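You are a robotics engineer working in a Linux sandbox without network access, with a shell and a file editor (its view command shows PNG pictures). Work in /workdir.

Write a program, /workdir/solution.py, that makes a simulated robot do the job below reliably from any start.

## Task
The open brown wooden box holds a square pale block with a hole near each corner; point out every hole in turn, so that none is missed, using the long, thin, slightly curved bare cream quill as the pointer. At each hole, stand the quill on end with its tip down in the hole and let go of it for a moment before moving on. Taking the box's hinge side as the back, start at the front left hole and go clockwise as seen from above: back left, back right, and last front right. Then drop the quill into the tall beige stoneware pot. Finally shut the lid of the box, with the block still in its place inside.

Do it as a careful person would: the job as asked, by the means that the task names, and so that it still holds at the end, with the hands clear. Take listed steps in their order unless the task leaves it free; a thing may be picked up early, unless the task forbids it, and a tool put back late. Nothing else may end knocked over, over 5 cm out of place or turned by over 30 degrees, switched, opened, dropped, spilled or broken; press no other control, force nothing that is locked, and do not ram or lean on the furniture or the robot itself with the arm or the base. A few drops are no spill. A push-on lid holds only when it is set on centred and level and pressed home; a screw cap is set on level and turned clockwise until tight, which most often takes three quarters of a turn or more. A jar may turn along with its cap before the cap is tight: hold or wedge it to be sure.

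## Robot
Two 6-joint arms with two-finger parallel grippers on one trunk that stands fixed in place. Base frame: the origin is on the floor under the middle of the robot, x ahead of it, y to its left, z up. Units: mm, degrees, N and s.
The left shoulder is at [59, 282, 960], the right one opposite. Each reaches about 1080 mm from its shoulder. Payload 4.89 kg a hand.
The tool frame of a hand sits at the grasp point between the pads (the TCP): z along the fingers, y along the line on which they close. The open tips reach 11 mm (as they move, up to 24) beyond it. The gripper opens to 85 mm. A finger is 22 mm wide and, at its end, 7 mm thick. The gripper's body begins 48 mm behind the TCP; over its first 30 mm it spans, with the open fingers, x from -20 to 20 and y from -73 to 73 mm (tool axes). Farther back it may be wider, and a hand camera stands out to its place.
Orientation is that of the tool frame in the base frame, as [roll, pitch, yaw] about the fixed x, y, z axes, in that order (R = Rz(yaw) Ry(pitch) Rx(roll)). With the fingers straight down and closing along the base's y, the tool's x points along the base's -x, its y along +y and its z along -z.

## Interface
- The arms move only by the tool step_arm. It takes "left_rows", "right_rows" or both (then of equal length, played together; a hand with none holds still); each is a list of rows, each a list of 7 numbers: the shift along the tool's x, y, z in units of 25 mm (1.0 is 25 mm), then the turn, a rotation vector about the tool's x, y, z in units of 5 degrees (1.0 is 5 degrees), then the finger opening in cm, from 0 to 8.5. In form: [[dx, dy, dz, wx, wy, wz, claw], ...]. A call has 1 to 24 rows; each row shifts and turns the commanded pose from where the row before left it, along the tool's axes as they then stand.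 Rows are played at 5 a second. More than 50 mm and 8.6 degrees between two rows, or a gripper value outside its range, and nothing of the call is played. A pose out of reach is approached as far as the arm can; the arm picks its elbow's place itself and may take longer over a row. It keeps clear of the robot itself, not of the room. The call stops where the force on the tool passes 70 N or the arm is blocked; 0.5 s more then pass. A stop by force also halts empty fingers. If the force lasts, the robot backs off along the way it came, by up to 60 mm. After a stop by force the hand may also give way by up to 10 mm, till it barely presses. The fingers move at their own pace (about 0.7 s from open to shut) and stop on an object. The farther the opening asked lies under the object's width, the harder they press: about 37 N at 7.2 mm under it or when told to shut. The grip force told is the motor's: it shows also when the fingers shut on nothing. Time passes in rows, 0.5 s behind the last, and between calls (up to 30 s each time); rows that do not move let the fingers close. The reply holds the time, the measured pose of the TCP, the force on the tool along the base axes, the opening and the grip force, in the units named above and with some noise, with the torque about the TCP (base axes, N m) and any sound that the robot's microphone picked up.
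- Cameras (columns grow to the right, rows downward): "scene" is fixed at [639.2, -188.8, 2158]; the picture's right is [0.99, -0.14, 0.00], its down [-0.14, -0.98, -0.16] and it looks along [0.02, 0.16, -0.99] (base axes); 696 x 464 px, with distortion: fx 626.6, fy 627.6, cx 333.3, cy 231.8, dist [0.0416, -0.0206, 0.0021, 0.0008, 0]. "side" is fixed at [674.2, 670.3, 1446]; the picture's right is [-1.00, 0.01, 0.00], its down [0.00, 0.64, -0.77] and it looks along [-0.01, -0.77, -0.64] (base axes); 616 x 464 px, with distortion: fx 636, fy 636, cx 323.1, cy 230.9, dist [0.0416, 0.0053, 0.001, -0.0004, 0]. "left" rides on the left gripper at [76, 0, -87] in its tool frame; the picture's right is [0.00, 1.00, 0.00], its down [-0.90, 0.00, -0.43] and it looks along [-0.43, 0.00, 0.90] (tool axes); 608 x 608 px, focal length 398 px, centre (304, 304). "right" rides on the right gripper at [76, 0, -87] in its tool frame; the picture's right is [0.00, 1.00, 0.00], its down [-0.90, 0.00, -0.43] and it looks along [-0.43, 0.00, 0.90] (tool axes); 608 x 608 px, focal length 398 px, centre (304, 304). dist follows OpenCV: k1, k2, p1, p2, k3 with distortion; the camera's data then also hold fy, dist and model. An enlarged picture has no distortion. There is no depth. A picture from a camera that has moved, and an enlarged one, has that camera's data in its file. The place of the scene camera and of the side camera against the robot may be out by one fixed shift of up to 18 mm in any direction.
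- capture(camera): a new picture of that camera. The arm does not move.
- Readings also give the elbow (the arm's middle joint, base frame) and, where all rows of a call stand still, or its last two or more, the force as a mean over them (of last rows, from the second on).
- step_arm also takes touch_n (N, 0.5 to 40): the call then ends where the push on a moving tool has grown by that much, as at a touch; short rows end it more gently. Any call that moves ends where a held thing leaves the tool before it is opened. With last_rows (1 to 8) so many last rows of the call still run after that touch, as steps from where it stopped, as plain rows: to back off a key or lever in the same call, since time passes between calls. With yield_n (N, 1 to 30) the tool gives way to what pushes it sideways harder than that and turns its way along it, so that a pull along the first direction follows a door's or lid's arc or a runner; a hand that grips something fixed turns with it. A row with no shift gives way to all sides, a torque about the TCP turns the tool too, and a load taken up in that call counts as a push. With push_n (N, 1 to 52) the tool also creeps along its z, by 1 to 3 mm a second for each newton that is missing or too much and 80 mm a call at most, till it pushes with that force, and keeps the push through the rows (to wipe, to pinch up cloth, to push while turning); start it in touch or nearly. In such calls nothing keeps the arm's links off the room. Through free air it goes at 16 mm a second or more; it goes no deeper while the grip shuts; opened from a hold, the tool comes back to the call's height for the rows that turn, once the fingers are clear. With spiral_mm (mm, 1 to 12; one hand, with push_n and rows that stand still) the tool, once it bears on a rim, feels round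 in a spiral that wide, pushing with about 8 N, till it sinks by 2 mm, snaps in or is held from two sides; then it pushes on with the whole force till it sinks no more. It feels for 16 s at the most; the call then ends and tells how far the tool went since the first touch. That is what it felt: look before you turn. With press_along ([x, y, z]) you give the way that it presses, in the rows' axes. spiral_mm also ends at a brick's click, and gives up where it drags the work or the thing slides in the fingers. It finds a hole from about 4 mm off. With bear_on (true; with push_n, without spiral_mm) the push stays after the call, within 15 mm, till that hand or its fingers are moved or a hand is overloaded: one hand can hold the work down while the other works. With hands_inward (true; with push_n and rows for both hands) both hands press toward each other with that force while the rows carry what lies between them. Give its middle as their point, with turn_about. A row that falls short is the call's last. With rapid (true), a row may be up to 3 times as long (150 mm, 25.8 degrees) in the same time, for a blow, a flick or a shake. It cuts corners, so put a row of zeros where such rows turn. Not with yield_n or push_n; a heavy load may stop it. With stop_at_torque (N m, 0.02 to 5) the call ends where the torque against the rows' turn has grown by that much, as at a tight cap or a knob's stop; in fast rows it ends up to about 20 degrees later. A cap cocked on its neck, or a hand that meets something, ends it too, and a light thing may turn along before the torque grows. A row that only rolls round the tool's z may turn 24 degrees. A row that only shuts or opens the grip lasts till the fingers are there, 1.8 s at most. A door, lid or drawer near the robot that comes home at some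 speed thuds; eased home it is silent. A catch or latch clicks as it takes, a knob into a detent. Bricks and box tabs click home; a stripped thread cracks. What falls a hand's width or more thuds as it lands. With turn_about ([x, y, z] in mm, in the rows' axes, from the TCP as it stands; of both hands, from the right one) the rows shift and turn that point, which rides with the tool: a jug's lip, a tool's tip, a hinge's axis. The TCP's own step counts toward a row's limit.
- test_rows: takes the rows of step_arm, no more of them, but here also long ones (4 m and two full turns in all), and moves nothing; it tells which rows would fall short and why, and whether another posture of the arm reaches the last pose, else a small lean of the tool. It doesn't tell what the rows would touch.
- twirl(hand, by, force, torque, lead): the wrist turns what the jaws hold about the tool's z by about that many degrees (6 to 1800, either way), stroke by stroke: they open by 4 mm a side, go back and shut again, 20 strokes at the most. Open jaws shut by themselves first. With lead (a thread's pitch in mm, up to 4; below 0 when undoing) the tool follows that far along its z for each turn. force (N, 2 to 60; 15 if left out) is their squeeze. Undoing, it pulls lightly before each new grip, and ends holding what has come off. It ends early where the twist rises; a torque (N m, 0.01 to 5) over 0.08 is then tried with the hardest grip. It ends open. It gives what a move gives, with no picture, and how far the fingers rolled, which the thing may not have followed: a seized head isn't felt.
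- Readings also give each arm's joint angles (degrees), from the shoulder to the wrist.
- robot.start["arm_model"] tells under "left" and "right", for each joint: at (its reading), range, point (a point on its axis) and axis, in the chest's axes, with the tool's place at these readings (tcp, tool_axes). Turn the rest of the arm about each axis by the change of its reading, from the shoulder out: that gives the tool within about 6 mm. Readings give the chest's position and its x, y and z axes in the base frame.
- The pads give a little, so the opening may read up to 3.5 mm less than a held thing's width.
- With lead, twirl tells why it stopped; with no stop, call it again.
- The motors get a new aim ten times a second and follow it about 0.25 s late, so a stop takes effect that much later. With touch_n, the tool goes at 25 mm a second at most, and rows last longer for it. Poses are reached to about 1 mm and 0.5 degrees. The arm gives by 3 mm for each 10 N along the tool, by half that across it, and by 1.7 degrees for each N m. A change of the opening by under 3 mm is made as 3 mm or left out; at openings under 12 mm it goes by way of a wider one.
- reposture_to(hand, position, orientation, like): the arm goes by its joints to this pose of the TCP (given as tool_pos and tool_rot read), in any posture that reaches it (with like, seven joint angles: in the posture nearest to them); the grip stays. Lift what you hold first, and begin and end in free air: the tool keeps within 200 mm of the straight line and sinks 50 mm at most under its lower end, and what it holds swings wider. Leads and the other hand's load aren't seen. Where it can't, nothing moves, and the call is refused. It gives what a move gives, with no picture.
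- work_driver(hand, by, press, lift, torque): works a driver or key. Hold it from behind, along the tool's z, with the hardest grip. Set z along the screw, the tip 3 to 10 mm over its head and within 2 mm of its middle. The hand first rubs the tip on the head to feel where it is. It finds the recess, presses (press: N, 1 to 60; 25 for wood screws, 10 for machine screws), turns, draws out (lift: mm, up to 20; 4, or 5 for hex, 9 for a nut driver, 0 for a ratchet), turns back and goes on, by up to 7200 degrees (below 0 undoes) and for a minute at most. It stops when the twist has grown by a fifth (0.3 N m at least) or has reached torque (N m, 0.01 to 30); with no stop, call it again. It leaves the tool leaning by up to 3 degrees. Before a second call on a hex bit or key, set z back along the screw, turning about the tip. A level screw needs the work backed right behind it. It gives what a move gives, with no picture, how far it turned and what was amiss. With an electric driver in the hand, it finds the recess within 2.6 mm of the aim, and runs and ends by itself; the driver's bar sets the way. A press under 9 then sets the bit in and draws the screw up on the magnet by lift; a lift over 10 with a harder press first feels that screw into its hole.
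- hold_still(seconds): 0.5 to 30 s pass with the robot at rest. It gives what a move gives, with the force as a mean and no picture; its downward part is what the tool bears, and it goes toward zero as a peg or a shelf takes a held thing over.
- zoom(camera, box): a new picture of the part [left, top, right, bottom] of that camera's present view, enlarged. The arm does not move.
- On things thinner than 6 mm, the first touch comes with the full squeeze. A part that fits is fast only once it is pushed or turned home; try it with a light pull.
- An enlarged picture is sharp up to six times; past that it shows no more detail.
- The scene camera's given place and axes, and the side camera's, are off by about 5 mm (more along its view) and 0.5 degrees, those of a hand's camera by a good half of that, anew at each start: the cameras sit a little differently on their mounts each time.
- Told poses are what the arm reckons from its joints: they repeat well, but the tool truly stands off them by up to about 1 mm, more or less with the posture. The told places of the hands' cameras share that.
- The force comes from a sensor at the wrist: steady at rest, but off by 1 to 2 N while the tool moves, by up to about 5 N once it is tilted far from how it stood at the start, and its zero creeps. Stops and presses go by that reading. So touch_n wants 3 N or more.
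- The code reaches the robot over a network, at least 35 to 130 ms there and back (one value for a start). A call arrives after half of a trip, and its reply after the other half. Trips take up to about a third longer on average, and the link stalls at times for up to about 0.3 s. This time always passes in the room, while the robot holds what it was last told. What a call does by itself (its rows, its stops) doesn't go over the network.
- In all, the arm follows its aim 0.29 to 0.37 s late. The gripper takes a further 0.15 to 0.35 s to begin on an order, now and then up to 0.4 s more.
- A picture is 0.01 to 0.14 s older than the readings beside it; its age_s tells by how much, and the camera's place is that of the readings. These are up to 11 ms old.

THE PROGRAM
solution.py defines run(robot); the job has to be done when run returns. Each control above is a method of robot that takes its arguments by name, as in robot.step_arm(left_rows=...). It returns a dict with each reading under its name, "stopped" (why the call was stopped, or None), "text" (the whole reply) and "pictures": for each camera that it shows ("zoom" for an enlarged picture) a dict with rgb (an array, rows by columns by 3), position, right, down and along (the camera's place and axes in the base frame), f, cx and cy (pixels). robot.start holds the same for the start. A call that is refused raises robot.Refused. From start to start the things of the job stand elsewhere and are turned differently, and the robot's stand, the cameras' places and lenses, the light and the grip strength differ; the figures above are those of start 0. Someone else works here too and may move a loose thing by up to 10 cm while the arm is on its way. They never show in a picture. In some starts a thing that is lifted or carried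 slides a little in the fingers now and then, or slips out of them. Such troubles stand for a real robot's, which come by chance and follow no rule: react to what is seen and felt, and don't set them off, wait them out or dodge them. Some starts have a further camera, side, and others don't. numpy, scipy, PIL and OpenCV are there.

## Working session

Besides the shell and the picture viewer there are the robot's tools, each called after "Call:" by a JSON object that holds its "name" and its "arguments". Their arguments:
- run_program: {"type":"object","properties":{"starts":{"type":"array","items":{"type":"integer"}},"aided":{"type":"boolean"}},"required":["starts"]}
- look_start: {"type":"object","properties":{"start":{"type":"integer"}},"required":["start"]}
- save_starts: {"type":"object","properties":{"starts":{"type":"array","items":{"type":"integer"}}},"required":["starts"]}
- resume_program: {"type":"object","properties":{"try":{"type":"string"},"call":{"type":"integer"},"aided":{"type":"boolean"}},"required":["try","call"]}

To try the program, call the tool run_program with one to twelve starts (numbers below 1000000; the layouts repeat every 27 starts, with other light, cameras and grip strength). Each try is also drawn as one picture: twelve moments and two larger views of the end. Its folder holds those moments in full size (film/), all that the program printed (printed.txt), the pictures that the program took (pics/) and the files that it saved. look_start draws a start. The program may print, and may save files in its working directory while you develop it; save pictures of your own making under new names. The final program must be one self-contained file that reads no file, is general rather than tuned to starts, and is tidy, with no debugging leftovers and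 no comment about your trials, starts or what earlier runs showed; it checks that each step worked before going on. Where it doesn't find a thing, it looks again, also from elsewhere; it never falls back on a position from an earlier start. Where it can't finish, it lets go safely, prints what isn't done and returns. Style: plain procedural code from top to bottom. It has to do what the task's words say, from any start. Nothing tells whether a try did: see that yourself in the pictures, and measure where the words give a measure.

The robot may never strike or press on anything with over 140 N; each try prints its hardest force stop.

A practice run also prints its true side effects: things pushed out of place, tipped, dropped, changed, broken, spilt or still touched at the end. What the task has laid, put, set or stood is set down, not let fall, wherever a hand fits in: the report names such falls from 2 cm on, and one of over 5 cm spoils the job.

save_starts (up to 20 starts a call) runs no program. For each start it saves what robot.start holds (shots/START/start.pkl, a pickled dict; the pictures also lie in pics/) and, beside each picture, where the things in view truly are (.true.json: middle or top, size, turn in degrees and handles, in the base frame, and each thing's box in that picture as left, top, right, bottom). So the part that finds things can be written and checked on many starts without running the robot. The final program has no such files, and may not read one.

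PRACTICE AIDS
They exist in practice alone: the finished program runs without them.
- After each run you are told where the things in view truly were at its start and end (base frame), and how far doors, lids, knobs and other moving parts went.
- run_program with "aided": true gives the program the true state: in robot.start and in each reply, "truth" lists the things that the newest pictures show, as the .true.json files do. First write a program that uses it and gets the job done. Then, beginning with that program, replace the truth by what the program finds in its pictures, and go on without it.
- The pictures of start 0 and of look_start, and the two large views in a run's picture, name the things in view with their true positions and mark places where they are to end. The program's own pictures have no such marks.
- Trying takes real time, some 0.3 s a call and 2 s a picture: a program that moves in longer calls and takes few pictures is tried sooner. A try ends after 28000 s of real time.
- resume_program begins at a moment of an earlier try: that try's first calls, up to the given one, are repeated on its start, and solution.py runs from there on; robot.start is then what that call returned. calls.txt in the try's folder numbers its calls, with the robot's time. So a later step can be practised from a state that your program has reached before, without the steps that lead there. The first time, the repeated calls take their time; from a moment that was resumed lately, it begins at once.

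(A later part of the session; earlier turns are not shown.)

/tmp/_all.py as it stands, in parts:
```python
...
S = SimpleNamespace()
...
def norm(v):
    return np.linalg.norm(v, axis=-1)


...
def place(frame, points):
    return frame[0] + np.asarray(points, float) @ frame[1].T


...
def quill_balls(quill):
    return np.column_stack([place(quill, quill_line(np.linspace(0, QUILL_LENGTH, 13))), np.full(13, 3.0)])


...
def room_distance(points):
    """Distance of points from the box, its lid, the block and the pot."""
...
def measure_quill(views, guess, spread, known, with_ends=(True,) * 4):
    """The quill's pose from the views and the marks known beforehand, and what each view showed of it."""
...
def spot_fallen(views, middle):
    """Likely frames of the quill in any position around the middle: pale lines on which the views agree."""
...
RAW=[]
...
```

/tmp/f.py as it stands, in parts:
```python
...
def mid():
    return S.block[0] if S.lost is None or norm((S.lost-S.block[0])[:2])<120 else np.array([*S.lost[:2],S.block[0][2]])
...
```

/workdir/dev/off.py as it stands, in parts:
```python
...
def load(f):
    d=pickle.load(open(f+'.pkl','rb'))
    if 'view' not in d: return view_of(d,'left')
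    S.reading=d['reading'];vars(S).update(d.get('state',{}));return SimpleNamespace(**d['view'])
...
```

```bash
cd /workdir; cat dev/p1_motion.py dev/p2_cam.py
```

```text
"""Point out the block's four holes with the quill, drop the quill into the pot and shut the box.

One hand works while the other one watches with its camera. Lengths are in mm, angles in degrees.
"""
import itertools
from types import SimpleNamespace

import cv2
import numpy as np
from scipy import ndimage, optimize
from scipy.spatial.transform import Rotation

UP = np.array([0.0, 0.0, 1.0])
HANDS = ("left", "right")
OTHER = {"left": "right", "right": "left"}

# The things. Their own frames have x towards the hinge, y to the left and z up from the table.
BENCH_HEIGHT = 760.0
BOX_HALF, BOX_HEIGHT, BOX_WALL = np.array([45.0, 75.0]), 70.0, 6.0
HINGE, LID_LENGTH, LID_THICKNESS = np.array([47.0, 0.0, 71.0]), 98.0, 6.0
KNOB = np.array([-82.7, 0.0, 20.0])
BLOCK_HALF, BLOCK_TOP = 32.0, 23.2
HOLE_RADIUS, HOLE_DEPTH = 2.88, 12.0
HOLE_NAMES = ("front left", "back left", "back right", "front right")
HOLES = 19.0 * np.array([[-1, 1, 0], [1, 1, 0], [1, -1, 0], [-1, -1, 0]])
POT_RADIUS, POT_MOUTH, POT_HEIGHT = 42.0, 32.0, 125.0

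# How far the clear part of the bench reaches before and behind the box's middle.
FREE_STRIP = np.array([-115.0, 70.0])

# The quill's middle line: x runs from its tip to its cut end, y along its bow.
QUILL_LENGTH = 120.0
QUILL_X = [0, 1.5, 3, 10, 30, 51, 64, 80, 94, 108, 115, 120]
QUILL_BOW = [0, 0.1, 0.15, 0.5, 1.5, 2.6, 3.0, 2.8, 2.2, 1.4, 0.8, 0]
QUILL_RADIUS = [1.1, 1.6, 1.9, 2.0, 2.1, 2.05, 2.0, 1.85, 1.7, 1.55, 1.45, 1.15]

# The hand, in its tool frame.
FINGER_END, FINGER_HALF = 24.0, 11.0
LENS = np.array([76.0, 0.0, -87.0])
LENS_AXES = np.array([[0, -0.9021, -0.4315], [1, 0, 0], [0, -0.4315, 0.9021]])

# How the quill is held and carried.
GRIP_STATION, GRIP_DEPTH, PICK_OPENING, GRIP_OPENING = 100.0, 13.0, 14.0, 28.0
SKIM, HOVER = 16.0, 85.0

# Where the cameras go to look over the bench: hand, x, y, how far ahead it looks, roll.
LOOKOUTS = (("left", 780, 130, 0, 90), ("right", 780, -130, 0, -90), ("right", 780, -250, 0, 90),
            ("left", 780, 130, 0, -90), ("left", 720, 250, 120, 0), ("right", 720, -250, 120, 0),
            ("right", 640, -60, 60, 0), ("left", 640, 60, 60, 0))

S = SimpleNamespace()


class Trouble(Exception):
    """A step didn't work."""


SLIPPED = "the quill has left the fingers"


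# ---------------------------------------------------------------- geometry

def norm(v):
    return np.linalg.norm(v, axis=-1)


def unit(v):
    v = np.asarray(v, float)
    return v / norm(v)[..., None]


def turn(vector):
    return Rotation.from_rotvec(np.asarray(vector, float), degrees=True).as_matrix()


def turn_between(a, b):
    """Rotation vector from orientation a to orientation b, in a's axes."""
    return Rotation.from_matrix(a.T @ b).as_rotvec(degrees=True)


def axes(z, x):
    z = unit(z)
    x = unit(x - z * np.dot(x, z))
    return np.column_stack([x, np.cross(z, x), z])


def place(frame, points):
    return frame[0] + np.asarray(points, float) @ frame[1].T


def local(frame, points):
    return (np.asarray(points, float) - frame[0]) @ frame[1]


def compose(outer, inner):
    return place(outer, inner[0]), outer[1] @ inner[1]


def inverse(frame):
    return -frame[0] @ frame[1], frame[1].T


def shifted(frame, shift):
    return frame[0] + shift, frame[1]


def quill_line(x):
    x = np.asarray(x, float)
    return np.stack([x, np.interp(x, QUILL_X, QUILL_BOW), 0 * x], -1)


def tangent(quill, station):
    """The quill's direction at the station, away from its tip."""
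    return unit(np.diff(place(quill, quill_line([max(station - 8, 0), station + 8])), axis=0)[0])


def level(heading):
    return np.array([np.cos(np.radians(heading)), np.sin(np.radians(heading)), 0.0])


def heading_of(direction):
    return np.degrees(np.arctan2(direction[1], direction[0]))


def lid_frame(angle, box=None):
    """Origin on the hinge; the lid runs along -x and its outer face looks along z."""
    return compose(box or S.box, (HINGE, turn([0, angle, 0])))


# ---------------------------------------------------------------- kinematics

def read_arm(start, hand):
    model = start["arm_model"][hand]
    point, axis, tcp = (np.array(model[key], float) for key in ("point", "axis", "tcp"))
    wrist = point[5] + axis[5] * np.dot(tcp - point[5], axis[5])
    links = [norm(v - axis[1] * np.dot(v, axis[1]))
             for v in (point[3] - point[1], point[4] - point[3], wrist - point[4])]
    return SimpleNamespace(sign=np.sign(axis[0][2]), base=point[0] + start["chest position"],
                           offset=np.dot(wrist - point[0], axis[1]), links=links, tool=norm(tcp - wrist),
                           limits=np.array(model["range"], float)[[0, 1, 3, 4, 5, 6]])


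def skeleton(hand, joints):
    """The tool's pose, and the arm's side direction, elbow, forearm end and wrist."""
    arm, q = S.arms[hand], np.radians(joints)
    ahead = np.array([np.cos(q[0]), arm.sign * np.sin(q[0]), 0])
    side = np.array([-ahead[1], ahead[0], 0])
    pitches = np.array([q[1], q[1] + q[2], q[1] + q[2] - q[3] + np.pi / 2, q[1] + q[2] - q[3]])
    upper, fore, link, back = np.outer(np.sin(pitches), ahead) + np.outer(np.cos(pitches), UP)
    elbow = arm.base + arm.links[0] * upper
    end = elbow + arm.links[1] * fore
    wrist = end + arm.links[2] * link + arm.offset * side
    z = arm.sign * np.cos(q[4]) * side - np.sin(q[4]) * back
    across = -arm.sign * np.cos(q[4]) * back - np.sin(q[4]) * side
    cos, sin = np.cos(q[5]), arm.sign * np.sin(q[5])
    orientation = np.column_stack([-link * cos - across * sin, link * sin - across * cos, z])
    return (wrist + arm.tool * z, orientation), side, elbow, end, wrist


def solve_arm(hand, pose):
    """Joint angles for a pose of the tool, or None where it lies beyond easy reach."""
    arm, (position, orientation) = S.arms[hand], pose
    z = orientation[:, 2]
    wrist = position - arm.tool * z - arm.base
    if norm(wrist[:2]) < 250:
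        return None
    heading = np.arctan2(wrist[1], wrist[0]) - np.arcsin(arm.offset / norm(wrist[:2]))
    ahead = np.array([np.cos(heading), np.sin(heading), 0])
    side = np.array([-ahead[1], ahead[0], 0])
    pitch = np.arctan2(-z @ ahead, -z[2])
    link = np.cos(pitch) * ahead - np.sin(pitch) * UP
    end = wrist - arm.links[2] * link
    a, b = arm.links[:2]
    cos = ((end @ ahead) ** 2 + end[2] ** 2 - a * a - b * b) / (2 * a * b)
    if abs(cos) > 1:
        return None
    elbow = np.arccos(cos)
    shoulder = np.arctan2(end @ ahead, end[2]) - np.arctan2(b * np.sin(elbow), a + b * cos)
    roll = np.arctan2(link @ orientation[:, 1], -link @ orientation[:, 0])
    joints = np.degrees([arm.sign * heading, shoulder, elbow, shoulder + elbow - pitch,
                         np.arccos(np.clip(arm.sign * z @ side, -1, 1)), arm.sign * roll])
    inside = np.all(joints > arm.limits[:, 0] + 4) and np.all(joints < arm.limits[:, 1] - 4)
    return joints if inside and joints[2] > 10 and 15 < joints[4] < 165 else None


def pose_of(hand):
    angles = S.reading[hand + "_tool_rot"]
    return np.array(S.reading[hand + "_tool_pos"], float), Rotation.from_euler("xyz", angles, degrees=True).as_matrix()


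def joints_of(hand):
    return np.array(S.reading[hand + "_joint angles"], float)[[0, 1, 3, 4, 5, 6]]


# ---------------------------------------------------------------- clearance

def hand_balls(opening):
    """Balls (x, y, z, radius) in the tool frame that cover the fingers, the camera and the wrist."""
    end = FINGER_END - 13 * (opening / 85) ** 3
    pad, knuckle = opening / 2 + 4, 52 + 0.13 * opening
    finger = [[x, pad, end - z, 6] for x in (-6, 6) for z in (5, 15, 25)]
    finger += [[0, pad + 8, end - 38, 15], [0, (pad + 8 + knuckle) / 2, end - 58, 17], [0, knuckle, end - 82, 16],
               [0, 22, -70, 26]]
    finger = np.array(finger, float)
    body = [[0, 0, -z, 42] for z in (105, 135, 165, 195)] + [[0, 0, -242, 52], [0, 0, -270, 46]]
    return np.vstack([finger, finger * [1, -1, 1, 1], body, [[-46, 0, -95, 34], [55, 0, -112, 20], [84, 0, -99, 32]]])


def arm_balls(hand, joints, opening):
    pose, side, elbow, end, wrist = skeleton(hand, joints)
    arm = S.arms[hand]
    balls = hand_balls(opening)
    balls[:, :3] = place(pose, balls[:, :3])
    inward = side * arm.offset
    for a, b, count, radius in ((wrist, end + inward, 3, 48), (end + 1.1 * inward, end - 0.1 * inward, 4, 54),
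                                (end, elbow, 8, 52), (elbow + inward, arm.base + inward, 6, 70)):
        balls = np.vstack([balls, np.column_stack([np.linspace(a, b, count), np.full(count, radius)])])
    return balls, pose


def quill_balls(quill):
    return np.column_stack([place(quill, quill_line(np.linspace(0, QUILL_LENGTH, 13))), np.full(13, 3.0)])


def slab_distance(frame, low, high, points):
    inside = local(frame, points)
    gap = np.maximum(np.array(low) - inside, inside - np.array(high))
    return norm(np.maximum(gap, 0)) + np.minimum(gap.max(1), 0)


def room_distance(points):
    """Distance of points from the box, its lid, the block and the pot."""
    distance = np.full(len(points), 500.0)
    if S.box is not None:
        inside = local(S.box, points)
        wall = np.abs((np.abs(inside[:, :2]) - BOX_HALF + BOX_WALL / 2).max(1)) - BOX_WALL / 2
        gap = np.column_stack([wall, inside[:, 2] - BOX_HEIGHT])
        distance = norm(np.maximum(gap, 0)) + np.minimum(gap.max(1), 0)
        lid, half = lid_frame(S.lid), BOX_HALF[1]
        distance = np.minimum(distance, slab_distance(lid, [-LID_LENGTH, -half, 0], [0, half, LID_THICKNESS], points))
        distance = np.minimum(distance, slab_distance(lid, [-90, -8, 0], [-74, 8, 22], points))
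        distance = np.minimum(distance, slab_distance(S.box, [*-BOX_HALF, 0], [*BOX_HALF, BOX_WALL], points))
        distance = np.minimum(distance, slab_distance(S.block, [-BLOCK_HALF] * 2 + [-20], [BLOCK_HALF] * 2 + [0], points))
    if S.pot is not None:
        radius = norm(points[:, :2] - S.pot[:2])
        gap = np.column_stack([np.maximum(radius - POT_RADIUS, POT_MOUTH - radius), points[:, 2] - S.pot[2]])
        distance = np.minimum(distance, norm(np.maximum(gap, 0)) + np.minimum(gap.max(1), 0))
    return distance


def ball_gap(a, b):
    return (norm(a[:, None, :3] - b[None, :, :3]) - a[:, None, 3] - b[None, :, 3]).min()


def other_balls(hand):
    return arm_balls(OTHER[hand], joints_of(OTHER[hand]), S.opening[OTHER[hand]])[0]


def clearances(hand, joints, opening, others):
    """Free room towards the table, the things on it, the other arm and a standing quill."""
    balls, pose = arm_balls(hand, joints, opening)
    standing = 500.0 if S.standing is None else ball_gap(balls, quill_balls(S.standing))
    if S.holder == hand:
        balls = np.vstack([balls, quill_balls(compose(pose, S.grasp))])
    return np.array([(balls[:, 2] - balls[:, 3]).min() - S.table, (room_distance(balls[:, :3]) - balls[:, 3]).min(),
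                     ball_gap(balls, others) if others is not None else 500.0, standing])


def is_free(hand, pose, opening, least=(15, 8, 15, -99), others=None):
    joints = solve_arm(hand, pose)
    return joints is not None and bool(np.all(clearances(hand, joints, opening, others) >= least))


# ---------------------------------------------------------------- moving

def play(hand, poses, rest=1, **options):
    """Send the hand through the poses. With touch_n it ends at a touch, and tells so; any other stop is trouble."""
    rows, last = [], pose_of(hand)
    claw = S.opening[hand] / 10
    for pose in poses:
        shift, spin = local(last, pose[0]) / 25, turn_between(last[1], pose[1]) / 5
        rows.append([*shift.tolist(), *spin.tolist(), claw])
        last = pose
    rows += [[0.0] * 6 + [claw]] * rest
    for first in range(0, len(rows), 24):
        try:
            S.reading = S.robot.step_arm(**{hand + "_rows": rows[first:first + 24]}, **options)
        except S.robot.Refused as refusal:
            raise Trouble("a move was refused (%s)" % refusal)
        stopped = S.reading["stopped"]
        if S.holder == hand and not holds(hand):
            LOG('LOST', hand, stopped, held_quill()[0] - S.block[0], held_quill()[1][:, 0])
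            raise Trouble(SLIPPED)
        if stopped and "as much as was asked" in stopped:
            return True
        if stopped or "out of reach" in S.reading["text"]:
            raise Trouble(stopped or "a pose is out of reach")
    return False


def holds(hand):
    """Whether the fingers press on something as thin as the quill."""
    return S.reading[hand + "_grasp_force"] > 6 and 1.2 < S.reading[hand + "_gripper_width"] < 6


def line(a, b, step=30.0):
    spin = turn_between(a[1], b[1])
    count = int(max(norm(b[0] - a[0]) / step, norm(spin) / min(6, step / 2))) + 1
    return [(a[0] + (b[0] - a[0]) * t, a[1] @ turn(spin * t)) for t in np.arange(1, count + 1) / count]


def glide(hand, pose, step=30.0, **options):
    return play(hand, line(pose_of(hand), pose, step), **options)


def set_fingers(hand, opening):
    """Move the fingers, and wait till they are there or press on something."""
    if S.opening[hand] != opening:
        S.opening[hand] = float(opening)
        for _ in range(5):
            before = S.reading[hand + "_gripper_width"]
            play(hand, [], rest=4)
            width = S.reading[hand + "_gripper_width"]
            if abs(width - opening) < 1.5 and opening > 12 or abs(width - before) < 0.6 and S.reading[hand + "_grasp_force"] > 2:
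                break


def swing(hand, a, b):
    """Poses from a to b: the point goes straight where it can, the turn follows the joints."""
    qa, qb = solve_arm(hand, a), solve_arm(hand, b)
    qa = joints_of(hand) if qa is None else qa
    if qb is None:
        return None
    count = int(max(norm(b[0] - a[0]) / 28, np.abs(qb - qa).max() / 6)) + 1
    while True:
        times = np.arange(count + 1) / count
        joints = [qa + (qb - qa) * t for t in times]
        poses = [skeleton(hand, q)[0] for q in joints]
        direct = [(a[0] + (b[0] - a[0]) * t, pose[1]) for t, pose in zip(times, poses)]
        solved = [solve_arm(hand, pose) for pose in direct[1:]]
        if all(q is not None for q in solved) and np.abs(np.diff([qa] + solved, axis=0)).max() < 12:
            poses, joints = direct, [qa] + solved
        if all(norm(u[0] - v[0]) < 36 and norm(turn_between(u[1], v[1])) < 7 for u, v in zip(poses, poses[1:])):
            return list(zip(poses[1:], joints[1:]))
        count += 1 + count // 5


def raised(hand, pose, height):
    """The pose lifted, and drawn towards the shoulder as far as the reach asks."""
    home = unit((S.arms[hand].base - pose[0]) * [1, 1, 0])
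    for back in range(0, 200, 20):
        candidate = shifted(pose, height * UP + back * home)
        if solve_arm(hand, candidate) is not None:
            return candidate
    return pose


def route(hand, goal, by_home=False):
    """A free way to the goal, with more room to spare the farther it is from both ends; or None."""
    start, joints = pose_of(hand), solve_arm(hand, goal)
    if joints is None:
        return None
    others, opening = other_balls(hand), S.opening[hand]
    ends = [(pose[0], clearances(hand, q, opening, others)) for pose, q in ((start, joints_of(hand)), (goal, joints))]
    for first, last in ((0, 0), (0, 50), (50, 0), (50, 50), (0, 120), (120, 0), (120, 120), (190, 190)):
        stops = [start, raised(hand, start, first)][:1 + bool(first)] + [S.home[hand]] * by_home
        stops += [raised(hand, goal, last)] * bool(last) + [goal]
        legs = [swing(hand, a, b) for a, b in zip(stops, stops[1:])]
        if any(leg is None for leg in legs):
            continue
        path = [step for leg in legs for step in leg]
        for pose, q in path:
            need = np.array([55.0, 25.0, 25.0, 25.0])
            for position, room in ends:
                gone = np.array([norm(pose[0] - position)] + [norm((pose[0] - position)[:2])] * 3)
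                need = np.minimum(need, np.minimum(room - 2, [55, 10, 15, 15]) + 0.2 * np.maximum(gone - 15, 0))
            if np.any(clearances(hand, q, opening, others) < need):
                break
        else:
            return [pose for pose, _ in path]
    return None


def travel(hand, goal):
    """Go to the goal by a free way. An empty other hand makes room if it has to."""
    joints, other = solve_arm(hand, goal), OTHER[hand]
    if joints is None:
        raise Trouble("a pose is out of reach")
    crowded = clearances(hand, joints, S.opening[hand], other_balls(hand))[2] < 12
    path = None if crowded else route(hand, goal) or (route(hand, goal, True) if hand != S.holder else None)
    if path is None and other != S.holder and norm(pose_of(other)[0] - S.home[other][0]) > 20:
        play(other, route(other, S.home[other]) or [])
    if path is None and clearances(hand, joints, S.opening[hand], other_balls(hand))[2] > 0:
        path = route(hand, goal) or route(hand, goal, True)
    if path is None:
        raise Trouble("no free way for the %s hand" % hand)
    play(hand, path)


# ---------------------------------------------------------------- cameras

def view_of(picture, camera):
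    if camera in HANDS:
        told = compose(pose_of(camera), (LENS, LENS_AXES))
    else:
        told = np.array(picture["position"], float), axes(picture["along"], np.array(picture["right"], float))
    dist = picture.get("dist")
    arms = np.vstack([arm_balls(hand, joints_of(hand), S.opening[hand])[0] for hand in HANDS])
    return SimpleNamespace(rgb=np.asarray(picture["rgb"]), camera=camera, told=told, arms=arms,
                           dist=None if dist is None else np.array(dist),
                           focal=np.array([picture["f"], picture.get("fy") or picture["f"]]),
                           centre=np.array([picture["cx"], picture["cy"]]))


def lens_frame(view, mount=None):
    """The camera's pose with the error of its mount taken out."""
    mount = S.mount[view.camera] if mount is None else mount
    return compose(view.told, (mount[:3], turn(mount[3:])))


def project(view, points, frame=None):
    seen = local(frame or lens_frame(view), points)
    flat = seen[..., :2] / np.maximum(seen[..., 2:], 1)
    if view.dist is not None:
        k1, k2, p1, p2, k3 = view.dist
        x, y = np.clip(flat[..., 0], -1.2, 1.2), np.clip(flat[..., 1], -1.2, 1.2)
        r = x * x + y * y
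        gain = 1 + r * (k1 + r * (k2 + r * k3))
        flat = np.stack([x * gain + 2 * p1 * x * y + p2 * (r + 2 * x * x),
                         y * gain + 2 * p2 * x * y + p1 * (r + 2 * y * y)], -1)
    return flat * view.focal + view.centre - 0.5


def sample(image, pixels):
    pixels = pixels.astype(np.float32)
    return cv2.remap(image, pixels[..., 0], pixels[..., 1], cv2.INTER_LINEAR, borderValue=(np.nan,) * 4)


def smoothed(view, point, grain):
    """The picture with details finer than the grain (mm at that point) blurred away."""
    sigma = grain * view.focal[0] / norm(point - view.told[0])
    return cv2.GaussianBlur(view.rgb.astype(np.float32), (0, 0), max(sigma, 0.3))


def paleness(image):
    """High on cream, low on brown wood, and nearly blind to the wood's grain."""
    shade = np.log(image + 6)
    return shade[..., 1] - 0.8 * shade[..., 0]


def top_view(view, frame, half, step):
    """The picture redrawn on the frame's plane, with rows along its x, and the place of each pixel."""
    x, y = (np.arange(-h, h + step / 2, step) for h in half)
    grid = place(frame, np.stack(np.meshgrid(x, y, [0.0], indexing="ij"), -1)[:, :, 0])
    return sample(smoothed(view, frame[0], 0.45 * step), project(view, grid)), grid


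def footprint(view, height):
    """The middle and half size of the part of the bench that the view shows at the height."""
    x, y = np.meshgrid(np.arange(450, 1101, 25.0), np.arange(-700, 701, 25.0))
    points = np.column_stack([x.ravel(), y.ravel(), np.full(x.size, height)])
    pixels = project(view, points)
    points = points[np.all((pixels > 0) & (pixels < view.rgb.shape[1::-1]), 1)]
    if len(points) == 0:
        return (np.array([750.0, 0, height]), np.eye(3)), np.array([100.0, 100.0])
    return ((points.min(0) + points.max(0)) / 2, np.eye(3)), np.ptp(points, axis=0)[:2] / 2 + 25


def moved(image, shift):
    """At each pixel, the value found the given rows and columns farther on."""
    matrix = np.float32([[1, 0, shift[1]], [0, 1, shift[0]]])
    return cv2.warpAffine(image, matrix, image.shape[1::-1], flags=cv2.WARP_INVERSE_MAP | cv2.INTER_LINEAR,
                          borderMode=cv2.BORDER_REPLICATE)


def compass(count):
    angles = np.arange(count) * 2 * np.pi / count
    return np.column_stack([np.cos(angles), np.sin(angles)])


def peaks(score, count, apart, least):
    score, found = np.nan_to_num(score, nan=-9.0), []
    while len(found) < count and score.max() > least:
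        i, j = np.unravel_index(score.argmax(), score.shape)
        found.append((i, j))
        score[max(i - apart, 0):i + apart + 1, max(j - apart, 0):j + apart + 1] = -9
    return found


def look(camera):
    S.views[camera] = view_of(S.robot.capture(camera=camera)["pictures"][camera], camera)
    return S.views[camera]


def look_closely(camera, points, margin):
    """An enlarged picture of the points, with a margin in mm around them."""
    whole = S.views[camera]
    if camera in HANDS:
        whole = SimpleNamespace(**{**vars(whole), "told": compose(pose_of(camera), (LENS, LENS_AXES))})
    points = np.atleast_2d(points)
    pixels = project(whole, points)
    border = margin * whole.focal[0] / norm(points - whole.told[0]).min()
    size = np.array(whole.rgb.shape[1::-1], float)
    share = np.clip(((np.ptp(pixels, axis=0) + 2 * border) / size).max(), 1 / 6, 1)
    if share > 0.9:
        return look(camera)
    corner = np.clip((pixels.min(0) + pixels.max(0) - share * size) / 2, 0, size * (1 - share))
    box = [int(v) for v in (*corner, *(corner + share * size))]
    return view_of(S.robot.zoom(camera=camera, box=box)["pictures"]["zoom"], camera)


def viewing_pose(hand, eye, target, roll=0.0, others=None):
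    """A free pose with the camera at the eye and the target in its picture, rolled about as asked; else None.

    With no roll the camera is on the robot's side of the fingers; 90 puts it on the arm's outer side.
    """
    arm = S.arms[hand]
    inward = unit((arm.base - eye) * [1, 1, 0])
    for more, lean in sorted(itertools.product(range(-165, 181, 15), (0, 12, 24)), key=lambda c: abs(c[0]) + 2 * c[1]):
        aimed = axes(target - eye, -turn(arm.sign * (roll + more) * UP) @ inward)[:, [1, 0, 2]] * [-1, 1, 1]
        aimed = turn(lean * np.cross(UP, inward)) @ aimed
        pose = compose((eye, aimed), inverse((LENS, LENS_AXES)))
        seen = local((eye, aimed), target)
        if seen[1] < 0.06 * seen[2] and is_free(hand, pose, S.opening[hand], (60, 30, 25, 30), others):
            return pose
    return None


def begin(robot):
    vars(S).clear()
    start = robot.start
    S.robot, S.reading = robot, start
    S.arms = {hand: read_arm(start, hand) for hand in HANDS}
    S.opening = {hand: 85.0 for hand in HANDS}
    S.home = {hand: (S.arms[hand].base + [410, 120 * S.arms[hand].sign, 140], turn([0, 180, 0])) for hand in HANDS}
    S.views = {camera: view_of(picture, camera) for camera, picture in start["pictures"].items()}
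    S.mount = {camera: np.zeros(6) for camera in S.views}
    S.table, S.lid, S.worker = BENCH_HEIGHT, 92.0, "left"
    S.box = S.block = S.pot = S.standing = S.hole = S.holder = S.grasp = None
    S.sightings, S.lost = [], None
    S.doubtful = S.unsure = False
    S.bias = {hand: 0.0 for hand in HANDS}
```

```bash
cd /workdir; cat dev/p3_block.py dev/dbg.py dev/off.py dev/sum.sh; cat /tmp/f.py
```

```text
# ---------------------------------------------------------------- the block and its holes

def round_openings(view, frame, half, radius, step):
    """Centres of the dark round openings of that radius in the frame's plane, the clearest first."""
    image, grid = top_view(view, frame, half, step)
    grey = cv2.GaussianBlur(np.nan_to_num(image.mean(2)) + 8, (0, 0), 1.0)
    shade, size = np.log(grey), radius / step
    rises = [moved(shade, u * (size + 3.2)) - moved(shade, u * (size - 3.2)) for u in compass(16)]
    score = np.tanh(np.sort(rises, 0)[2:10] / 0.4).mean(0)
    centres, rays, radii = [], compass(48), size + np.arange(-5.2, 5.2, 0.2)
    for i, j in peaks(cv2.GaussianBlur(score, (0, 0), 1.0), 8, 16, 0.12):
        spokes = np.array([i, j])[:, None, None] + rays.T[:, :, None] * radii
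        edge = radii[np.gradient(ndimage.map_coordinates(grey, spokes, mode="nearest"), axis=1).argmax(1)]
        fit = optimize.least_squares(lambda c: rays @ c[:2] + c[2] - edge, [0, 0, size], loss="cauchy", f_scale=0.4)
        RAW.append((grid[i, j], score[i, j], np.median(np.abs(fit.fun)), fit.x[2] * step))
        if np.median(np.abs(fit.fun)) < 0.42 and abs(fit.x[2] / size - 1) < 0.1:
            centres.append(grid[i, j] + frame[1][:, :2] @ fit.x[:2] * step)
    return np.reshape(centres, (-1, 3))


def spot_block(view):
    """Likely frames of the block: places where four dark dots make a square of the right size."""
    image, grid = top_view(view, *footprint(view, S.table + BLOCK_TOP), 1.0)
    shade = cv2.GaussianBlur(np.log(image.mean(2) + 8), (0, 0), 1.0)
    dots = np.nan_to_num(np.min([moved(shade, 6 * u) for u in compass(8)], 0) - shade, nan=-1)
    dots = ndimage.maximum_filter(np.tanh(dots / 0.3), 3)
    spins = [turn(yaw * UP) for yaw in range(-45, 45, 3)]
    scores = np.array([np.sort([moved(dots, hole) for hole in HOLES @ spin.T], 0)[:2].mean(0) for spin in spins])
    scores = ndimage.gaussian_filter(scores, 1, mode="nearest")
    RAW.extend((grid[i, j], scores[:, i, j].max()) for i, j in peaks(scores.max(0), 3, 40, 0.0))
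    return [(grid[i, j], spins[scores[:, i, j].argmax()]) for i, j in peaks(scores.max(0), 2, 40, 0.35)]


def spot_pot(view):
    return round_openings(view, *footprint(view, S.table + POT_HEIGHT), POT_MOUTH, 1.25)


def sight_holes(view, doubt):
    """The holes seen in the view, as {number: place}, taking the block to be within the doubt (mm)."""
    spots, holes = round_openings(view, S.block, [26 + doubt] * 2, HOLE_RADIUS, 0.25), place(S.block, HOLES)
    best = {}
    for spot, hole in itertools.product(spots, holes):
        if norm(spot - hole) < doubt:
            gaps = norm(spots[:, None] - (holes + spot - hole))
            found = {k: spots[gaps[:, k].argmin()] for k in range(4) if gaps[:, k].min() < 1 + 0.1 * doubt}
            best = max(best, found, key=len)
    return best


def move_block(block):
    """Take the block, and the box with it, to be in this place."""
    S.box, S.block = compose(block, compose(inverse(S.block), S.box)), block


def adjust():
    """Fit the block's place and the errors of the hand cameras' mounts to all sightings of holes."""
    def unpack(x):
        return (S.block[0] + x[:3], S.block[1] @ turn(x[3] * UP)), dict(zip(HANDS, x[4:].reshape(2, 6)))

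    def misfit(x):
        block, mounts = unpack(x)
        parts = [x[4:] / np.tile([2.5, 2.5, 2.5, 0.3, 0.3, 0.3], 2)]
        for view, numbers, pixels, weight in S.sightings:
            scale = norm(block[0] - view.told[0]) / view.focal[0]
            seen = project(view, place(block, HOLES[numbers]), lens_frame(view, mounts[view.camera]))
            parts.append(((seen - pixels) * scale * weight / 0.4).ravel())
        return np.concatenate(parts + [[(block[0][2] - BENCH_HEIGHT - BLOCK_TOP) / 4]])

    fit = optimize.least_squares(misfit, np.r_[np.zeros(4), S.mount["left"], S.mount["right"]], loss="soft_l1", f_scale=2)
    block, mounts = unpack(fit.x)
    move_block(block)
    S.table = block[0][2] - BLOCK_TOP
    S.mount.update(mounts)


def follow_block(view):
    """Correct the block's place by the holes in the view: it lies loose and may have been nudged."""
    found = sight_holes(view, 8)
    if len(found) >= 2:
        model, seen = HOLES[list(found)], local(S.block, np.array(list(found.values())))
        a, b = model - model.mean(0), seen - seen.mean(0)
        spin = turn(np.degrees(np.arctan2(np.cross(a, b)[:, 2].sum(), (a * b).sum())) * UP)
        S.block = compose(S.block, (seen.mean(0) - spin @ model.mean(0), spin))
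    return len(found) >= 2


def outline_merit(view, image, corners):
    """How well the outline around these corners parts dark wood inside from paler things outside."""
    hull = cv2.convexHull(project(view, corners).astype(np.float32))[:, 0]
    sides, scale = np.roll(hull, -1, 0) - hull, view.focal[0] / norm(corners.mean(0) - view.told[0])
    points = hull[:, None] + np.linspace(0.04, 0.96, 20)[:, None] * sides[:, None]
    outward = 1.3 * scale * unit(sides[:, None, ::-1] * [1, -1] + 1e-6)
    step = np.nan_to_num(sample(image, points + outward) - sample(image, points - outward))
    return np.tanh(np.maximum(step, -0.2)).mean(1) @ norm(sides) / scale / 500


def measure_box(views, angles, quarters=(0,)):
    """Fit the box and the angle of its lid to the views; the hinge may lie so many quarter turns farther round."""
    images = [smoothed(view, S.block[0], 0.9) for view in views]
    images = [(view, paleness(image) / 0.12, np.log(image.mean(2) + 6) / 0.5) for view, image in zip(views, images)]
    cube = np.array(list(itertools.product((0, 1), repeat=3)))
    mouth = [*BOX_WALL - BOX_HALF, BOX_HEIGHT - 1] + cube * [*2 * (BOX_HALF - BOX_WALL), 0]
    lid = [0.5 - LID_LENGTH, 0.5 - BOX_HALF[1], 0.5] + cube * [LID_LENGTH - 5, 2 * BOX_HALF[1] - 1, LID_THICKNESS - 1]

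    def frame(state):
        return compose(S.box, (np.array([*state[:2], 0.0]), turn(state[2] * UP)))

    def merit(state):
        outlines = place(frame(state), mouth), place(lid_frame(state[3], frame(state)), lid)
        return np.mean([outline_merit(view, light, outlines[0]) * (state[3] > 45) + outline_merit(view, pale, outlines[1])
                        for view, pale, light in images])

    shifts = np.vstack([[0, 0], 3 * compass(6), 6 * compass(10)])
    states = [np.array([*shift, 90.0 * quarter, angle]) for quarter in quarters for angle in angles for shift in shifts]
    state = max(states, key=merit)
    for step in (2.0, 2.0, 1.0, 1.0, 0.5):
        state = max(state + step * np.array(list(itertools.product((0, -1, 1), repeat=4))) * [1, 1, 0.6, 1], key=merit)
    quality = merit(state)
    DBG('box', *views, state, quality)
    RAW.append([round(float(max(merit(s) for s in states if s[2] == 90 * q)), 2) for q in quarters])
    S.box, S.lid = frame(state), state[3]
    return round(state[2] / 90), quality


def watching_pose(hand):
    """Where this hand's camera looks into the box from the side while the other hand works."""
    for aside, height in ((230, 280), (260, 300), (300, 330), (200, 330)):
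        eye = place(S.block, [-50, -S.arms[hand].sign * aside, height])
        pose = viewing_pose(hand, eye, S.block[0] + 60 * UP, 70)
        if pose is not None:
            return pose
    return None


def close_pose(hand):
    """Where the camera sees the holes from as near, and with the hand turned, as it will be at work."""
    for heading, slant in itertools.product(sorted(range(-45, 46, 15), key=abs), (45, 55)):
        ahead = level(heading_of(S.box[1][:, 0]) + heading)
        orientation = axes(ahead * np.sin(np.radians(slant)) - UP * np.cos(np.radians(slant)), -UP)
        pose = place(S.block, [10, 0, 0]) - 112 * ahead + 135 * UP - orientation @ LENS, orientation
        if is_free(hand, pose, S.opening[hand], (15, 10, 0, 0)):
            return pose
    return None


def take_sighting(hand, pose, weight):
    """Look at the holes from the pose and learn from them; tells whether they were seen."""
    if pose is None:
        return False
    travel(hand, pose)
    view = look_closely(hand, place(S.block, HOLES), 22)
    found = sight_holes(view, 18)
    DBG('cal', hand, view, found)
    if len(found) >= 2:
        S.sightings.append((view, list(found), project(view, np.array(list(found.values()))), weight))
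        adjust()
    return len(found) >= 2


def overviews(first=None):
    """Pictures of the bench from above, taken from one place after another, the first over the given point."""
    nearby = [] if first is None else [("left" if first[1] > 0 else "right", first[0] - 40, first[1], 40, 0)]
    for hand, x, y, ahead, roll in nearby + list(LOOKOUTS):
        eye = np.array([x, y, S.table + 420])
        pose = viewing_pose(hand, eye, eye + [ahead, 0, -420], roll)
        if pose is not None and hand != S.holder:
            travel(hand, pose)
            DBG('over', look(hand))
            yield look(hand)


def find_block():
    """The block's frame, with x turned away from the robot."""
    before = S.block
    for view in overviews():
        for block in spot_block(view):
            S.block = block
            found = len(sight_holes(look_closely(view.camera, place(block, HOLES), 15), 6)) >= 3
            S.block = before
            if found:
                return block
    raise Trouble("the block with the holes isn't found")


def find_box():
    """Find the block, learn from its holes how the hand cameras are mounted, and measure the box around it."""
    S.block = find_block()
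    S.box, S.sightings, views = shifted(S.block, -BLOCK_TOP * UP), [], []
    for hand in HANDS:
        seen = 0
        for offset, roll in (((-70, 60, 340), 0), ((-60, 200, 300), -60), ((-40, 100, 300), 150)):
            eye = S.block[0] + np.array(offset) * [1, -S.arms[hand].sign, 1]
            if take_sighting(hand, viewing_pose(hand, eye, S.block[0] + 25 * UP, roll), 1):
                seen += 1
                views.append(look(hand))
        if seen < 2:
            raise Trouble("the %s camera doesn't see the holes" % hand)
    quarters, quality = measure_box(views, range(75, 106, 3), range(4))
    if quality < 0.6:
        raise Trouble("the open box isn't seen around the block")
    S.block = S.block[0], S.block[1] @ turn(90 * quarters * UP)
    S.sightings = [(view, (np.array(numbers) + quarters) % 4, pixels, weight) for view, numbers, pixels, weight in S.sightings]
    for hand in HANDS[::-1]:
        set_fingers(hand, PICK_OPENING)
        take_sighting(hand, close_pose(hand), 3)
        take_sighting(hand, watching_pose(hand), 3)
        set_fingers(hand, 85)
    DBG('block', S.block[0], heading_of(S.block[1][:, 0]), S.mount['left'], S.mount['right'])


def post_watcher(watcher):
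    """Put this hand's camera where it looks into the box from the side."""
    pose = watching_pose(watcher)
    if pose is None:
        raise Trouble("the %s camera can't be placed to watch" % watcher)
    set_fingers(watcher, 85)
    if norm(pose[0] - pose_of(watcher)[0]) > 15:
        travel(watcher, pose)


def check_box(watcher):
    """See that the box stands where it did; if it doesn't, find it again and tell so."""
    post_watcher(watcher)
    if follow_block(look_closely(watcher, place(S.block, HOLES), 22)):
        return
    DBG('noblock', look(watcher))
    before, (middle, spin) = S.block, find_block()
    quarters = round((heading_of(before[1][:, 0]) - heading_of(spin[:, 0])) / 90)
    move_block((middle, spin @ turn(90 * quarters * UP)))
    if S.standing is not None:
        S.standing = compose(S.block, compose(inverse(before), S.standing))
    post_watcher(watcher)
    if norm(S.block[0] - before[0]) > 6:
        raise Trouble("the box has been moved")


def follow_pot(view):
    """Correct the pot's place by its mouth in the view; tells whether it is seen near where it was."""
    found = round_openings(view, (np.array([*S.pot[:2], S.table + POT_HEIGHT]), np.eye(3)), [160, 160], POT_MOUTH, 1.25)
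    DBG('pot', view, found, S.pot)
    if len(found):
        S.pot = found[norm(found - S.pot).argmin()]
    return len(found) > 0


def pot_watching_pose(hand):
    """Where this hand's camera looks into the pot from its own side."""
    for aside, ahead, height in itertools.product((200, 280, 360, 440), (-40, -120, -200), (260, 330)):
        pose = viewing_pose(hand, S.pot + [ahead, -S.arms[hand].sign * aside, height], S.pot + 20 * UP, 70)
        if pose is not None:
            return pose
    return None


def find_pot():
    """Find the pot's mouth, and make sure of its height by seeing it from a second place."""
    for view in overviews():
        for mouth in spot_pot(view):
            S.pot, hand = mouth, view.camera
            eye = lens_frame(view)[0]
            for aside in (130, -130):
                pose = viewing_pose(hand, (eye + mouth) / 2 * [1, 1, 0] + [-90, aside, eye[2]], mouth, 0)
                if pose is not None:
                    travel(hand, pose)
                    if follow_pot(look(hand)) and norm(S.pot - mouth) < 6:
                        return
                    S.pot = mouth
            S.pot = None
    raise Trouble("the pot isn't found")


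# ---- development helpers
import pickle
np.set_printoptions(precision=2,suppress=True,linewidth=200)
def keep(name,v):
    cv2.imwrite(name+'.png',v.rgb[:,:,::-1]);pickle.dump(dict(view=vars(v),reading={k:x for k,x in S.reading.items() if k not in('pictures','arm_model','text')},mount=S.mount,opening=S.opening),open(name+'.pkl','wb'));return v
def truth(r,name):
    for x in r.get('truth',[]):
        if x['name']==name:return x
def qtruth(cams=('left','right','side','scene')):
    for c in cams:
        t=truth(S.robot.capture(camera=c),'curved long quill')
        if t:return t
def qframe(t):
    R=turn([0,0,t['yaw']]);R=R@turn([0,0,180])@turn([0,0,0]);x=-R[:,0];R=turn([0,0,t['yaw']])@turn([180,0,0])
    return np.array(t['centre'])-R@[60,1.5,0],R
def aided_world(r):
    h=np.array(truth(r,'first jig hole')['top'])+[19,-19,0]
    S.box=(np.array([h[0],h[1],760.]),np.eye(3));S.block=(np.array([h[0],h[1],783.]),np.eye(3))
    S.pot=np.array([*truth(r,'stoneware feather pot')['centre'][:2],885.])
def say(h,*a):
    r=S.reading;LOG(*a,'|',h,'F',r[h+'_force'],'w',r[h+'_gripper_width'],r[h+'_grasp_force'])
def tool(az,th,roll=0): return turn([0,0,az])@turn([0,180-th,0])@turn([0,0,roll])
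_n=[0]
def DBG(tag,*a):
    vs=[x for x in a if isinstance(x,SimpleNamespace) and hasattr(x,'rgb')]
    names=[]
    for v in vs:
        _n[0]+=1;names.append('%03d_%s'%(_n[0],tag))
        if hasattr(S.robot,'capture'):keep(names[-1],v)
    LOG(tag,*[n[:3] for n in names],*[(list(x) if isinstance(x,dict) else x) for x in a if not(isinstance(x,SimpleNamespace) and hasattr(x,'rgb'))])
def keep(name,v):
    st={k:x for k,x in vars(S).items() if k not in('robot','reading','views','sightings','arms')}
    cv2.imwrite(name+'.png',v.rgb[:,:,::-1]);pickle.dump(dict(view=vars(v),reading={k:x for k,x in S.reading.items() if k not in('pictures','arm_model','text')},state=st),open(name+'.pkl','wb'));return v
def overlay(v,Q=None,tr=None):
    im=(255*(v.rgb[:,:,::-1]/255.)**.7).astype(np.uint8).copy()
    if Q is not None:
        s=np.arange(0,121,4.);P=place(Q,quill_line(s));n=unit(np.cross(Q[1][:,0],P-lens_frame(v)[0]))*np.interp(s,QUILL_X,QUILL_RADIUS)[:,None]
        for u in project(v,np.vstack([P+n,P-n])):cv2.circle(im,tuple(np.round(u*8).astype(int).clip(-9999,9999)),7,(255,255,0),-1,cv2.LINE_AA,3)
    if tr is not None:
        for m in tr.marks:cv2.circle(im,tuple(np.round(project(v,m[1])*8).astype(int)),8 if 0<m[0]<120 else 20,(0,0,255),-1,cv2.LINE_AA,3)
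    return im
RAW=[]

def LOG(*a):
    a=[round(float(x),2) if isinstance(x,(float,np.floating)) else x for x in a]
    if hasattr(S.robot,'capture'):
        with open('log.txt','a') as f:print('%.0f'%S.reading['t'],*a,file=f)
    else:print(*a)
def TROUBLE(step,t):
    LOG('TROUBLE',step,t)
    if hasattr(S.robot,'capture'):
        for c in S.views:
            if c!='scene':DBG('trouble',view_of(S.robot.capture(camera=c)['pictures'][c],c))
        q=qtruth();LOG('TRUTH',q and (q['centre'],q['yaw'],q['tilt']))
import sys;sys.path.insert(0,"/workdir/dev")
import glob,os,json
_src=''.join(open(f).read() for f in sorted(glob.glob('/workdir/dev/p[0-9]_*.py')))+open('/workdir/dev/dbg.py').read()
open('/tmp/_all.py','w').write(_src)
exec(compile(_src,'/tmp/_all.py','exec'))
def load_start(s):
    d=pickle.load(open(f'/workdir/shots/{s}/start.pkl','rb'))
    T={}
    for f in glob.glob(f'/workdir/shots/{s}/pics/*.true.json'):
        for t in json.load(open(f))['things']: T[t['name']]=t
    d['truth']=list(T.values());begin(SimpleNamespace(start=d));return d
def load(f):
    d=pickle.load(open(f+'.pkl','rb'))
    if 'view' not in d: return view_of(d,'left')
    S.reading=d['reading'];vars(S).update(d.get('state',{}));return SimpleNamespace(**d['view'])
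from mont import mont
#!/bin/bash
# usage: sum.sh runprefix [pattern]
P=${2:-'in|TROUBLE|TRUTH|LOST|STOP|fgrip|reached|laid|noblock|knob|down'}
for d in $(ls -d /workdir/runs/$1_start* | sort -V); do echo "== ${d##*/} $(tail -1 $d/printed.txt | cut -c1-80)"; grep -E "^[0-9]+ ($P) " $d/log.txt | sed 's/| left F/|L/;s/| right F/|R/' | python3 -c "
import sys,re
o=[]
for l in sys.stdin:
    l=l.strip();m=re.match(r'(\d+) in (\d) (\S+) \[\s*\S+\s+\S+\s+([-\d.]+)',l)
    if m:o.append(f'h{m[2]}'+('' if m[3]=='0' else '('+m[3]+')')+f':{float(m[4]):.0f}')
    else:o.append('\n   '+re.sub(r' +',' ',l)[:${3:-130}]+'\n  ')
print('  ',re.sub(r'\n\s*\n','\n',' '.join(o)).rstrip())"; done
exec(open('/workdir/dev/off.py').read())
import re,time;load_start(0)
def cases(pat):
    for d in sorted(glob.glob(f'/workdir/runs/{pat}_start*')):
        T=None;done=set()
        L=open(d+'/log.txt').read().splitlines()
        for i,l in enumerate(L):
            if ' TRUTH ' in l and 'None' not in l:T=eval(l.split('TRUTH ')[1])
            if re.match(r'\d+ search ',l) and T:
                key=tuple(T[0])
                if sum(k[0]==key for k in done)>=2:continue
                done.add((key,i))
                vs=[load(f'{d}/{n}_search') for n in l.split()[2:]]
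                yield d.split('/')[-1]+':'+l.split()[2],vs,np.array(T[0]),T[1]
def mid():
    return S.block[0] if S.lost is None or norm((S.lost-S.block[0])[:2])<120 else np.array([*S.lost[:2],S.block[0][2]])
if __name__=='__main__':
  for name,vs,c,yaw in cases(sys.argv[1]):
    RAW.clear();t0=time.time();gs=spot_fallen(vs,mid());print('==',name,c-S.block[0],yaw,round(time.time()-t0,1))
    for g,r in zip(gs,RAW):
        off=c-place(g,[60,0,0]);lat=norm(np.cross(off,g[1][:,0]))
        print('  cand lat %.0f along %.0f score %.2f'%(lat,off@g[1][:,0],r[2]),end=' ')
        if lat<8 or len(sys.argv)>2:
            q=identify_fallen(vs,g);print('     ->',q and (place(q,[60,1.5,0])-c))
        else:print()
```

```bash
cd /workdir; cat > /tmp/f2.py <<'E'
exec(open('/tmp/f.py').read().split("if __name__")[0])
import multiprocessing as mp
def DBG(*a):pass
def one(arg):
    d,names,c=arg
    vs=[load(f'{d}/{n}_search') for n in names]
    RAW.clear();gs=spot_fallen(vs,mid());out=[f"== {d[-11:]}:{names[0]} {(c-S.block[0]).round()}"]
    for g,r in zip(gs,list(RAW)):
        q,tr=measure_quill(vs,g,(6,6,6,16),[])
        off=c-place(q,[60,1.5,0]);lat=norm(np.cross(off,q[1][:,0]));al=off@q[1][:,0]
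        pts=quill_balls(q)[:,:3]
        out.append('%s lat %3.0f al %4.0f sc %.2f '%('T' if lat<5 else '.',lat,al,r[2])+' '.join('%3.0f/%3.0f/%3.0f'%(t.pale,t.seen,t.open) for t in tr)+' ends %d room %.0f tab %.0f'%(sum(len(t.ends) for t in tr),room_distance(pts).min(),pts[:,2].min()-S.table))
    return out
jobs=[]
for d in sorted(glob.glob('/workdir/runs/0[12][0-9]_start*')):
    if not os.path.exists(d+'/log.txt'):continue
    T=None;done=[]
    for l in open(d+'/log.txt').read().splitlines():
        if ' TRUTH ' in l and 'None' not in l:
            try:T=eval(l.split('TRUTH ')[1])
            except:pass
        if re.match(r'\d+ search ',l) and T:
            key=tuple(np.round(T[0]))
            if done.count(key)>=1:continue
            done.append(key);jobs.append((d,l.split()[2:],np.array(T[0])))
print(len(jobs))
with mp.Pool(4) as p:
    for o in p.map(one,jobs):print('\n'.join(o))
E
nproc; python3 /tmp/f2.py 2>&1 | tail -120
```

```text
2
11
== /016_start9:047 [   9. -193.  -21.]
. lat  47 al  -77 sc 0.35   6/  9/109 111/111/111  82/ 82/116   0/  2/ 64 ends 1 room 40 tab 0
. lat 151 al  -36 sc 0.26   6/ 11/ 67  49/ 59/114  27/ 46/ 79  68/ 86/ 96 ends 1 room 1 tab 24
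. lat  58 al   65 sc 0.22   0/  0/ 86  93/ 93/116   6/  6/ 10   0/  0/ 42 ends 0 room 52 tab -0
. lat  41 al   82 sc 0.18   6/  8/110 116/116/116  60/ 60/109   0/  1/ 60 ends 2 room 39 tab 4
. lat 177 al   21 sc 0.17   2/ 24/108   2/  8/ 77  32/ 70/106  43/ 92/110 ends 0 room 0 tab 65
== /017_start0:066 [-281.  190. -781.]
== /017_start3:028 [-35. 392. -21.]
. lat  95 al -381 sc 0.59  18/ 54/108  52/ 80/104 108/108/108  27/ 94/108 ends 1 room -2 tab 68
. lat 160 al -348 sc 0.56  10/ 42/ 92 100/110/116  52/105/110  90/108/108 ends 1 room 1 tab 61
. lat 109 al  374 sc 0.53  62/ 65/116 106/115/116  39/ 86/116  69/108/116 ends 1 room 1 tab 72
. lat 101 al -367 sc 0.52  40/ 94/116  20/109/116 103/104/116  68/103/111 ends 1 room 1 tab 71
. lat 199 al  321 sc 0.50  10/ 43/102 101/108/114  46/ 84/102  98/105/116 ends 2 room 2 tab 56
== /021_start0:042 [ -9. -21.  30.]
T lat   1 al   -1 sc 0.85 110/112/116 112/115/116 102/110/116 108/116/116 ends 4 room -0 tab 20
. lat  62 al    4 sc 0.74  31/ 63/116  86/102/116  48/109/116 103/112/112 ends 0 room 1 tab 71
. lat  62 al  -10 sc 0.59  16/ 56/102  84/ 99/112  53/ 93/102 102/106/109 ends 0 room 1 tab 65
. lat  64 al   12 sc 0.57   0/ 48/116  93/105/116 106/116/116  98/102/116 ends 0 room 9 tab 90
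. lat  61 al   -5 sc 0.57  26/ 58/108  85/108/108  62/112/112 108/112/114 ends 0 room 1 tab 64
== /021_start1:040 [-12.   9.  29.]
T lat   2 al   -1 sc 0.84 110/112/116 110/116/116  97/105/116 104/105/116 ends 4 room 0 tab 21
. lat  68 al   -1 sc 0.71   0/  0/  0  95/ 97/100   0/  0/  0  56/ 60/ 82 ends 1 room 10 tab 33
. lat  77 al  -14 sc 0.63   0/  0/  0  84/ 91/116   0/  0/  0  50/ 72/ 92 ends 0 room 14 tab 17
. lat  62 al    2 sc 0.60  15/ 20/ 24 106/111/115   9/ 14/ 25  56/ 68/ 70 ends 0 room 1 tab 50
. lat  62 al   36 sc 0.59  14/ 54/116  80/ 86/116  68/104/116  82/107/116 ends 1 room 4 tab 78
== /021_start1:088 [ -9. -21.  29.]
T lat   1 al   -0 sc 0.87 110/110/116 112/116/116 102/104/116  98/110/116 ends 4 room -0 tab 20
. lat  65 al  -18 sc 0.71   1/ 70/116  96/116/116  83/114/116  96/110/116 ends 1 room 6 tab 84
. lat  64 al   29 sc 0.64   0/  0/  0  79/ 83/ 94   2/  4/ 18  30/ 43/ 46 ends 0 room 8 tab 45
. lat  60 al    5 sc 0.60   0/  0/  0  76/ 82/ 83  15/ 18/ 20  21/ 29/ 32 ends 0 room 1 tab 59
. lat  60 al   34 sc 0.58  42/ 63/ 82 100/102/104   0/  2/ 24  30/ 32/ 32 ends 0 room 0 tab 70
== 021_start10:038 [ -0. -16.   3.]
T lat   1 al    1 sc 0.90  96/ 98/ 98 116/116/116 115/116/116  96/ 96/ 96 ends 4 room 3 tab 26
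. lat  67 al    9 sc 0.77  77/ 91/116  72/ 74/ 74  70/100/112 104/114/116 ends 0 room 0 tab 71
. lat  73 al  -15 sc 0.62  18/ 55/113  74/ 89/112  52/ 86/116 100/110/110 ends 0 room 0 tab 63
. lat  66 al   -5 sc 0.61  82/ 96/116  82/ 85/ 85  62/ 68/ 99  93/102/105 ends 0 room 0 tab 67
. lat  83 al   20 sc 0.60   0/ 40/116  92/106/116 116/116/116  92/100/116 ends 1 room 9 tab 92
== 021_start13:031 [ 6. -3.  1.]
T lat   2 al   -4 sc 0.95 114/116/116 116/116/116 112/114/116 108/108/108 ends 3 room -0 tab 24
. lat  61 al   22 sc 0.69  35/ 62/108 106/110/115  60/ 78/116  88/110/115 ends 1 room 1 tab 68
T lat   1 al   -1 sc 0.65 113/115/116 114/115/116 115/116/116 108/108/108 ends 4 room 1 tab 24
T lat   2 al   -2 sc 0.64 110/114/114 114/114/116 112/112/116 108/108/108 ends 5 room 3 tab 25
. lat  62 al   -9 sc 0.57  80/ 81/116 100/113/116  66/ 76/116  92/114/114 ends 1 room 1 tab 71
== 021_start17:042 [ 30. -23.  47.]
T lat   1 al   -0 sc 0.86 106/107/108  94/108/108 108/108/108 105/106/106 ends 4 room -9 tab 12
. lat  16 al  -20 sc 0.77  30/ 56/ 83  27/ 30/ 30  42/ 54/ 90  96/114/116 ends 0 room 1 tab 70
. lat  16 al   19 sc 0.74  23/ 32/ 48  48/ 62/ 64  41/ 41/ 41  98/116/116 ends 2 room 3 tab 0
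. lat  21 al  -27 sc 0.74  22/ 30/ 48  35/ 52/ 54  18/ 55/ 62  74/ 92/114 ends 0 room 2 tab 9
. lat  24 al   -9 sc 0.67  16/ 36/112  64/109/109  60/106/114  94/110/116 ends 0 room 1 tab 65
== 021_start17:101 [ 35. -10.  47.]
T lat   1 al   -0 sc 0.85 102/106/108  94/108/108 108/108/108 107/108/108 ends 4 room -9 tab 12
. lat  12 al  -17 sc 0.77  18/ 71/110  14/ 15/ 16  41/ 56/ 78  88/100/108 ends 1 room 1 tab 68
. lat  11 al  -19 sc 0.69  11/ 17/ 47  34/ 51/ 52  40/ 40/ 40  68/ 88/ 96 ends 0 room 2 tab -0
. lat  23 al  -24 sc 0.69  18/ 23/ 91  51/ 83/ 95  19/ 62/100  93/108/116 ends 2 room 2 tab 48
. lat  12 al    5 sc 0.66  45/ 69/116  28/ 28/ 28  56/ 65/ 90  92/112/116 ends 0 room 0 tab 67
== /021_start4:042 [14.  7.  0.]
T lat   1 al   -0 sc 0.96 116/116/116  98/ 98/ 98 113/113/116 114/114/114 ends 4 room 1 tab 21
T lat   0 al   -1 sc 0.73 116/116/116  98/ 98/ 98 116/116/116 115/115/115 ends 4 room 1 tab 20
T lat   0 al   -1 sc 0.72 116/116/116  98/ 98/ 98 116/116/116 114/114/114 ends 4 room 1 tab 20
. lat  76 al   -6 sc 0.70  12/ 35/ 94  56/ 81/ 81  62/110/110  96/115/115 ends 1 room 1 tab 52
T lat   1 al   -0 sc 0.64 116/116/116 101/101/101 115/115/116 114/114/114 ends 5 room 1 tab 21
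```

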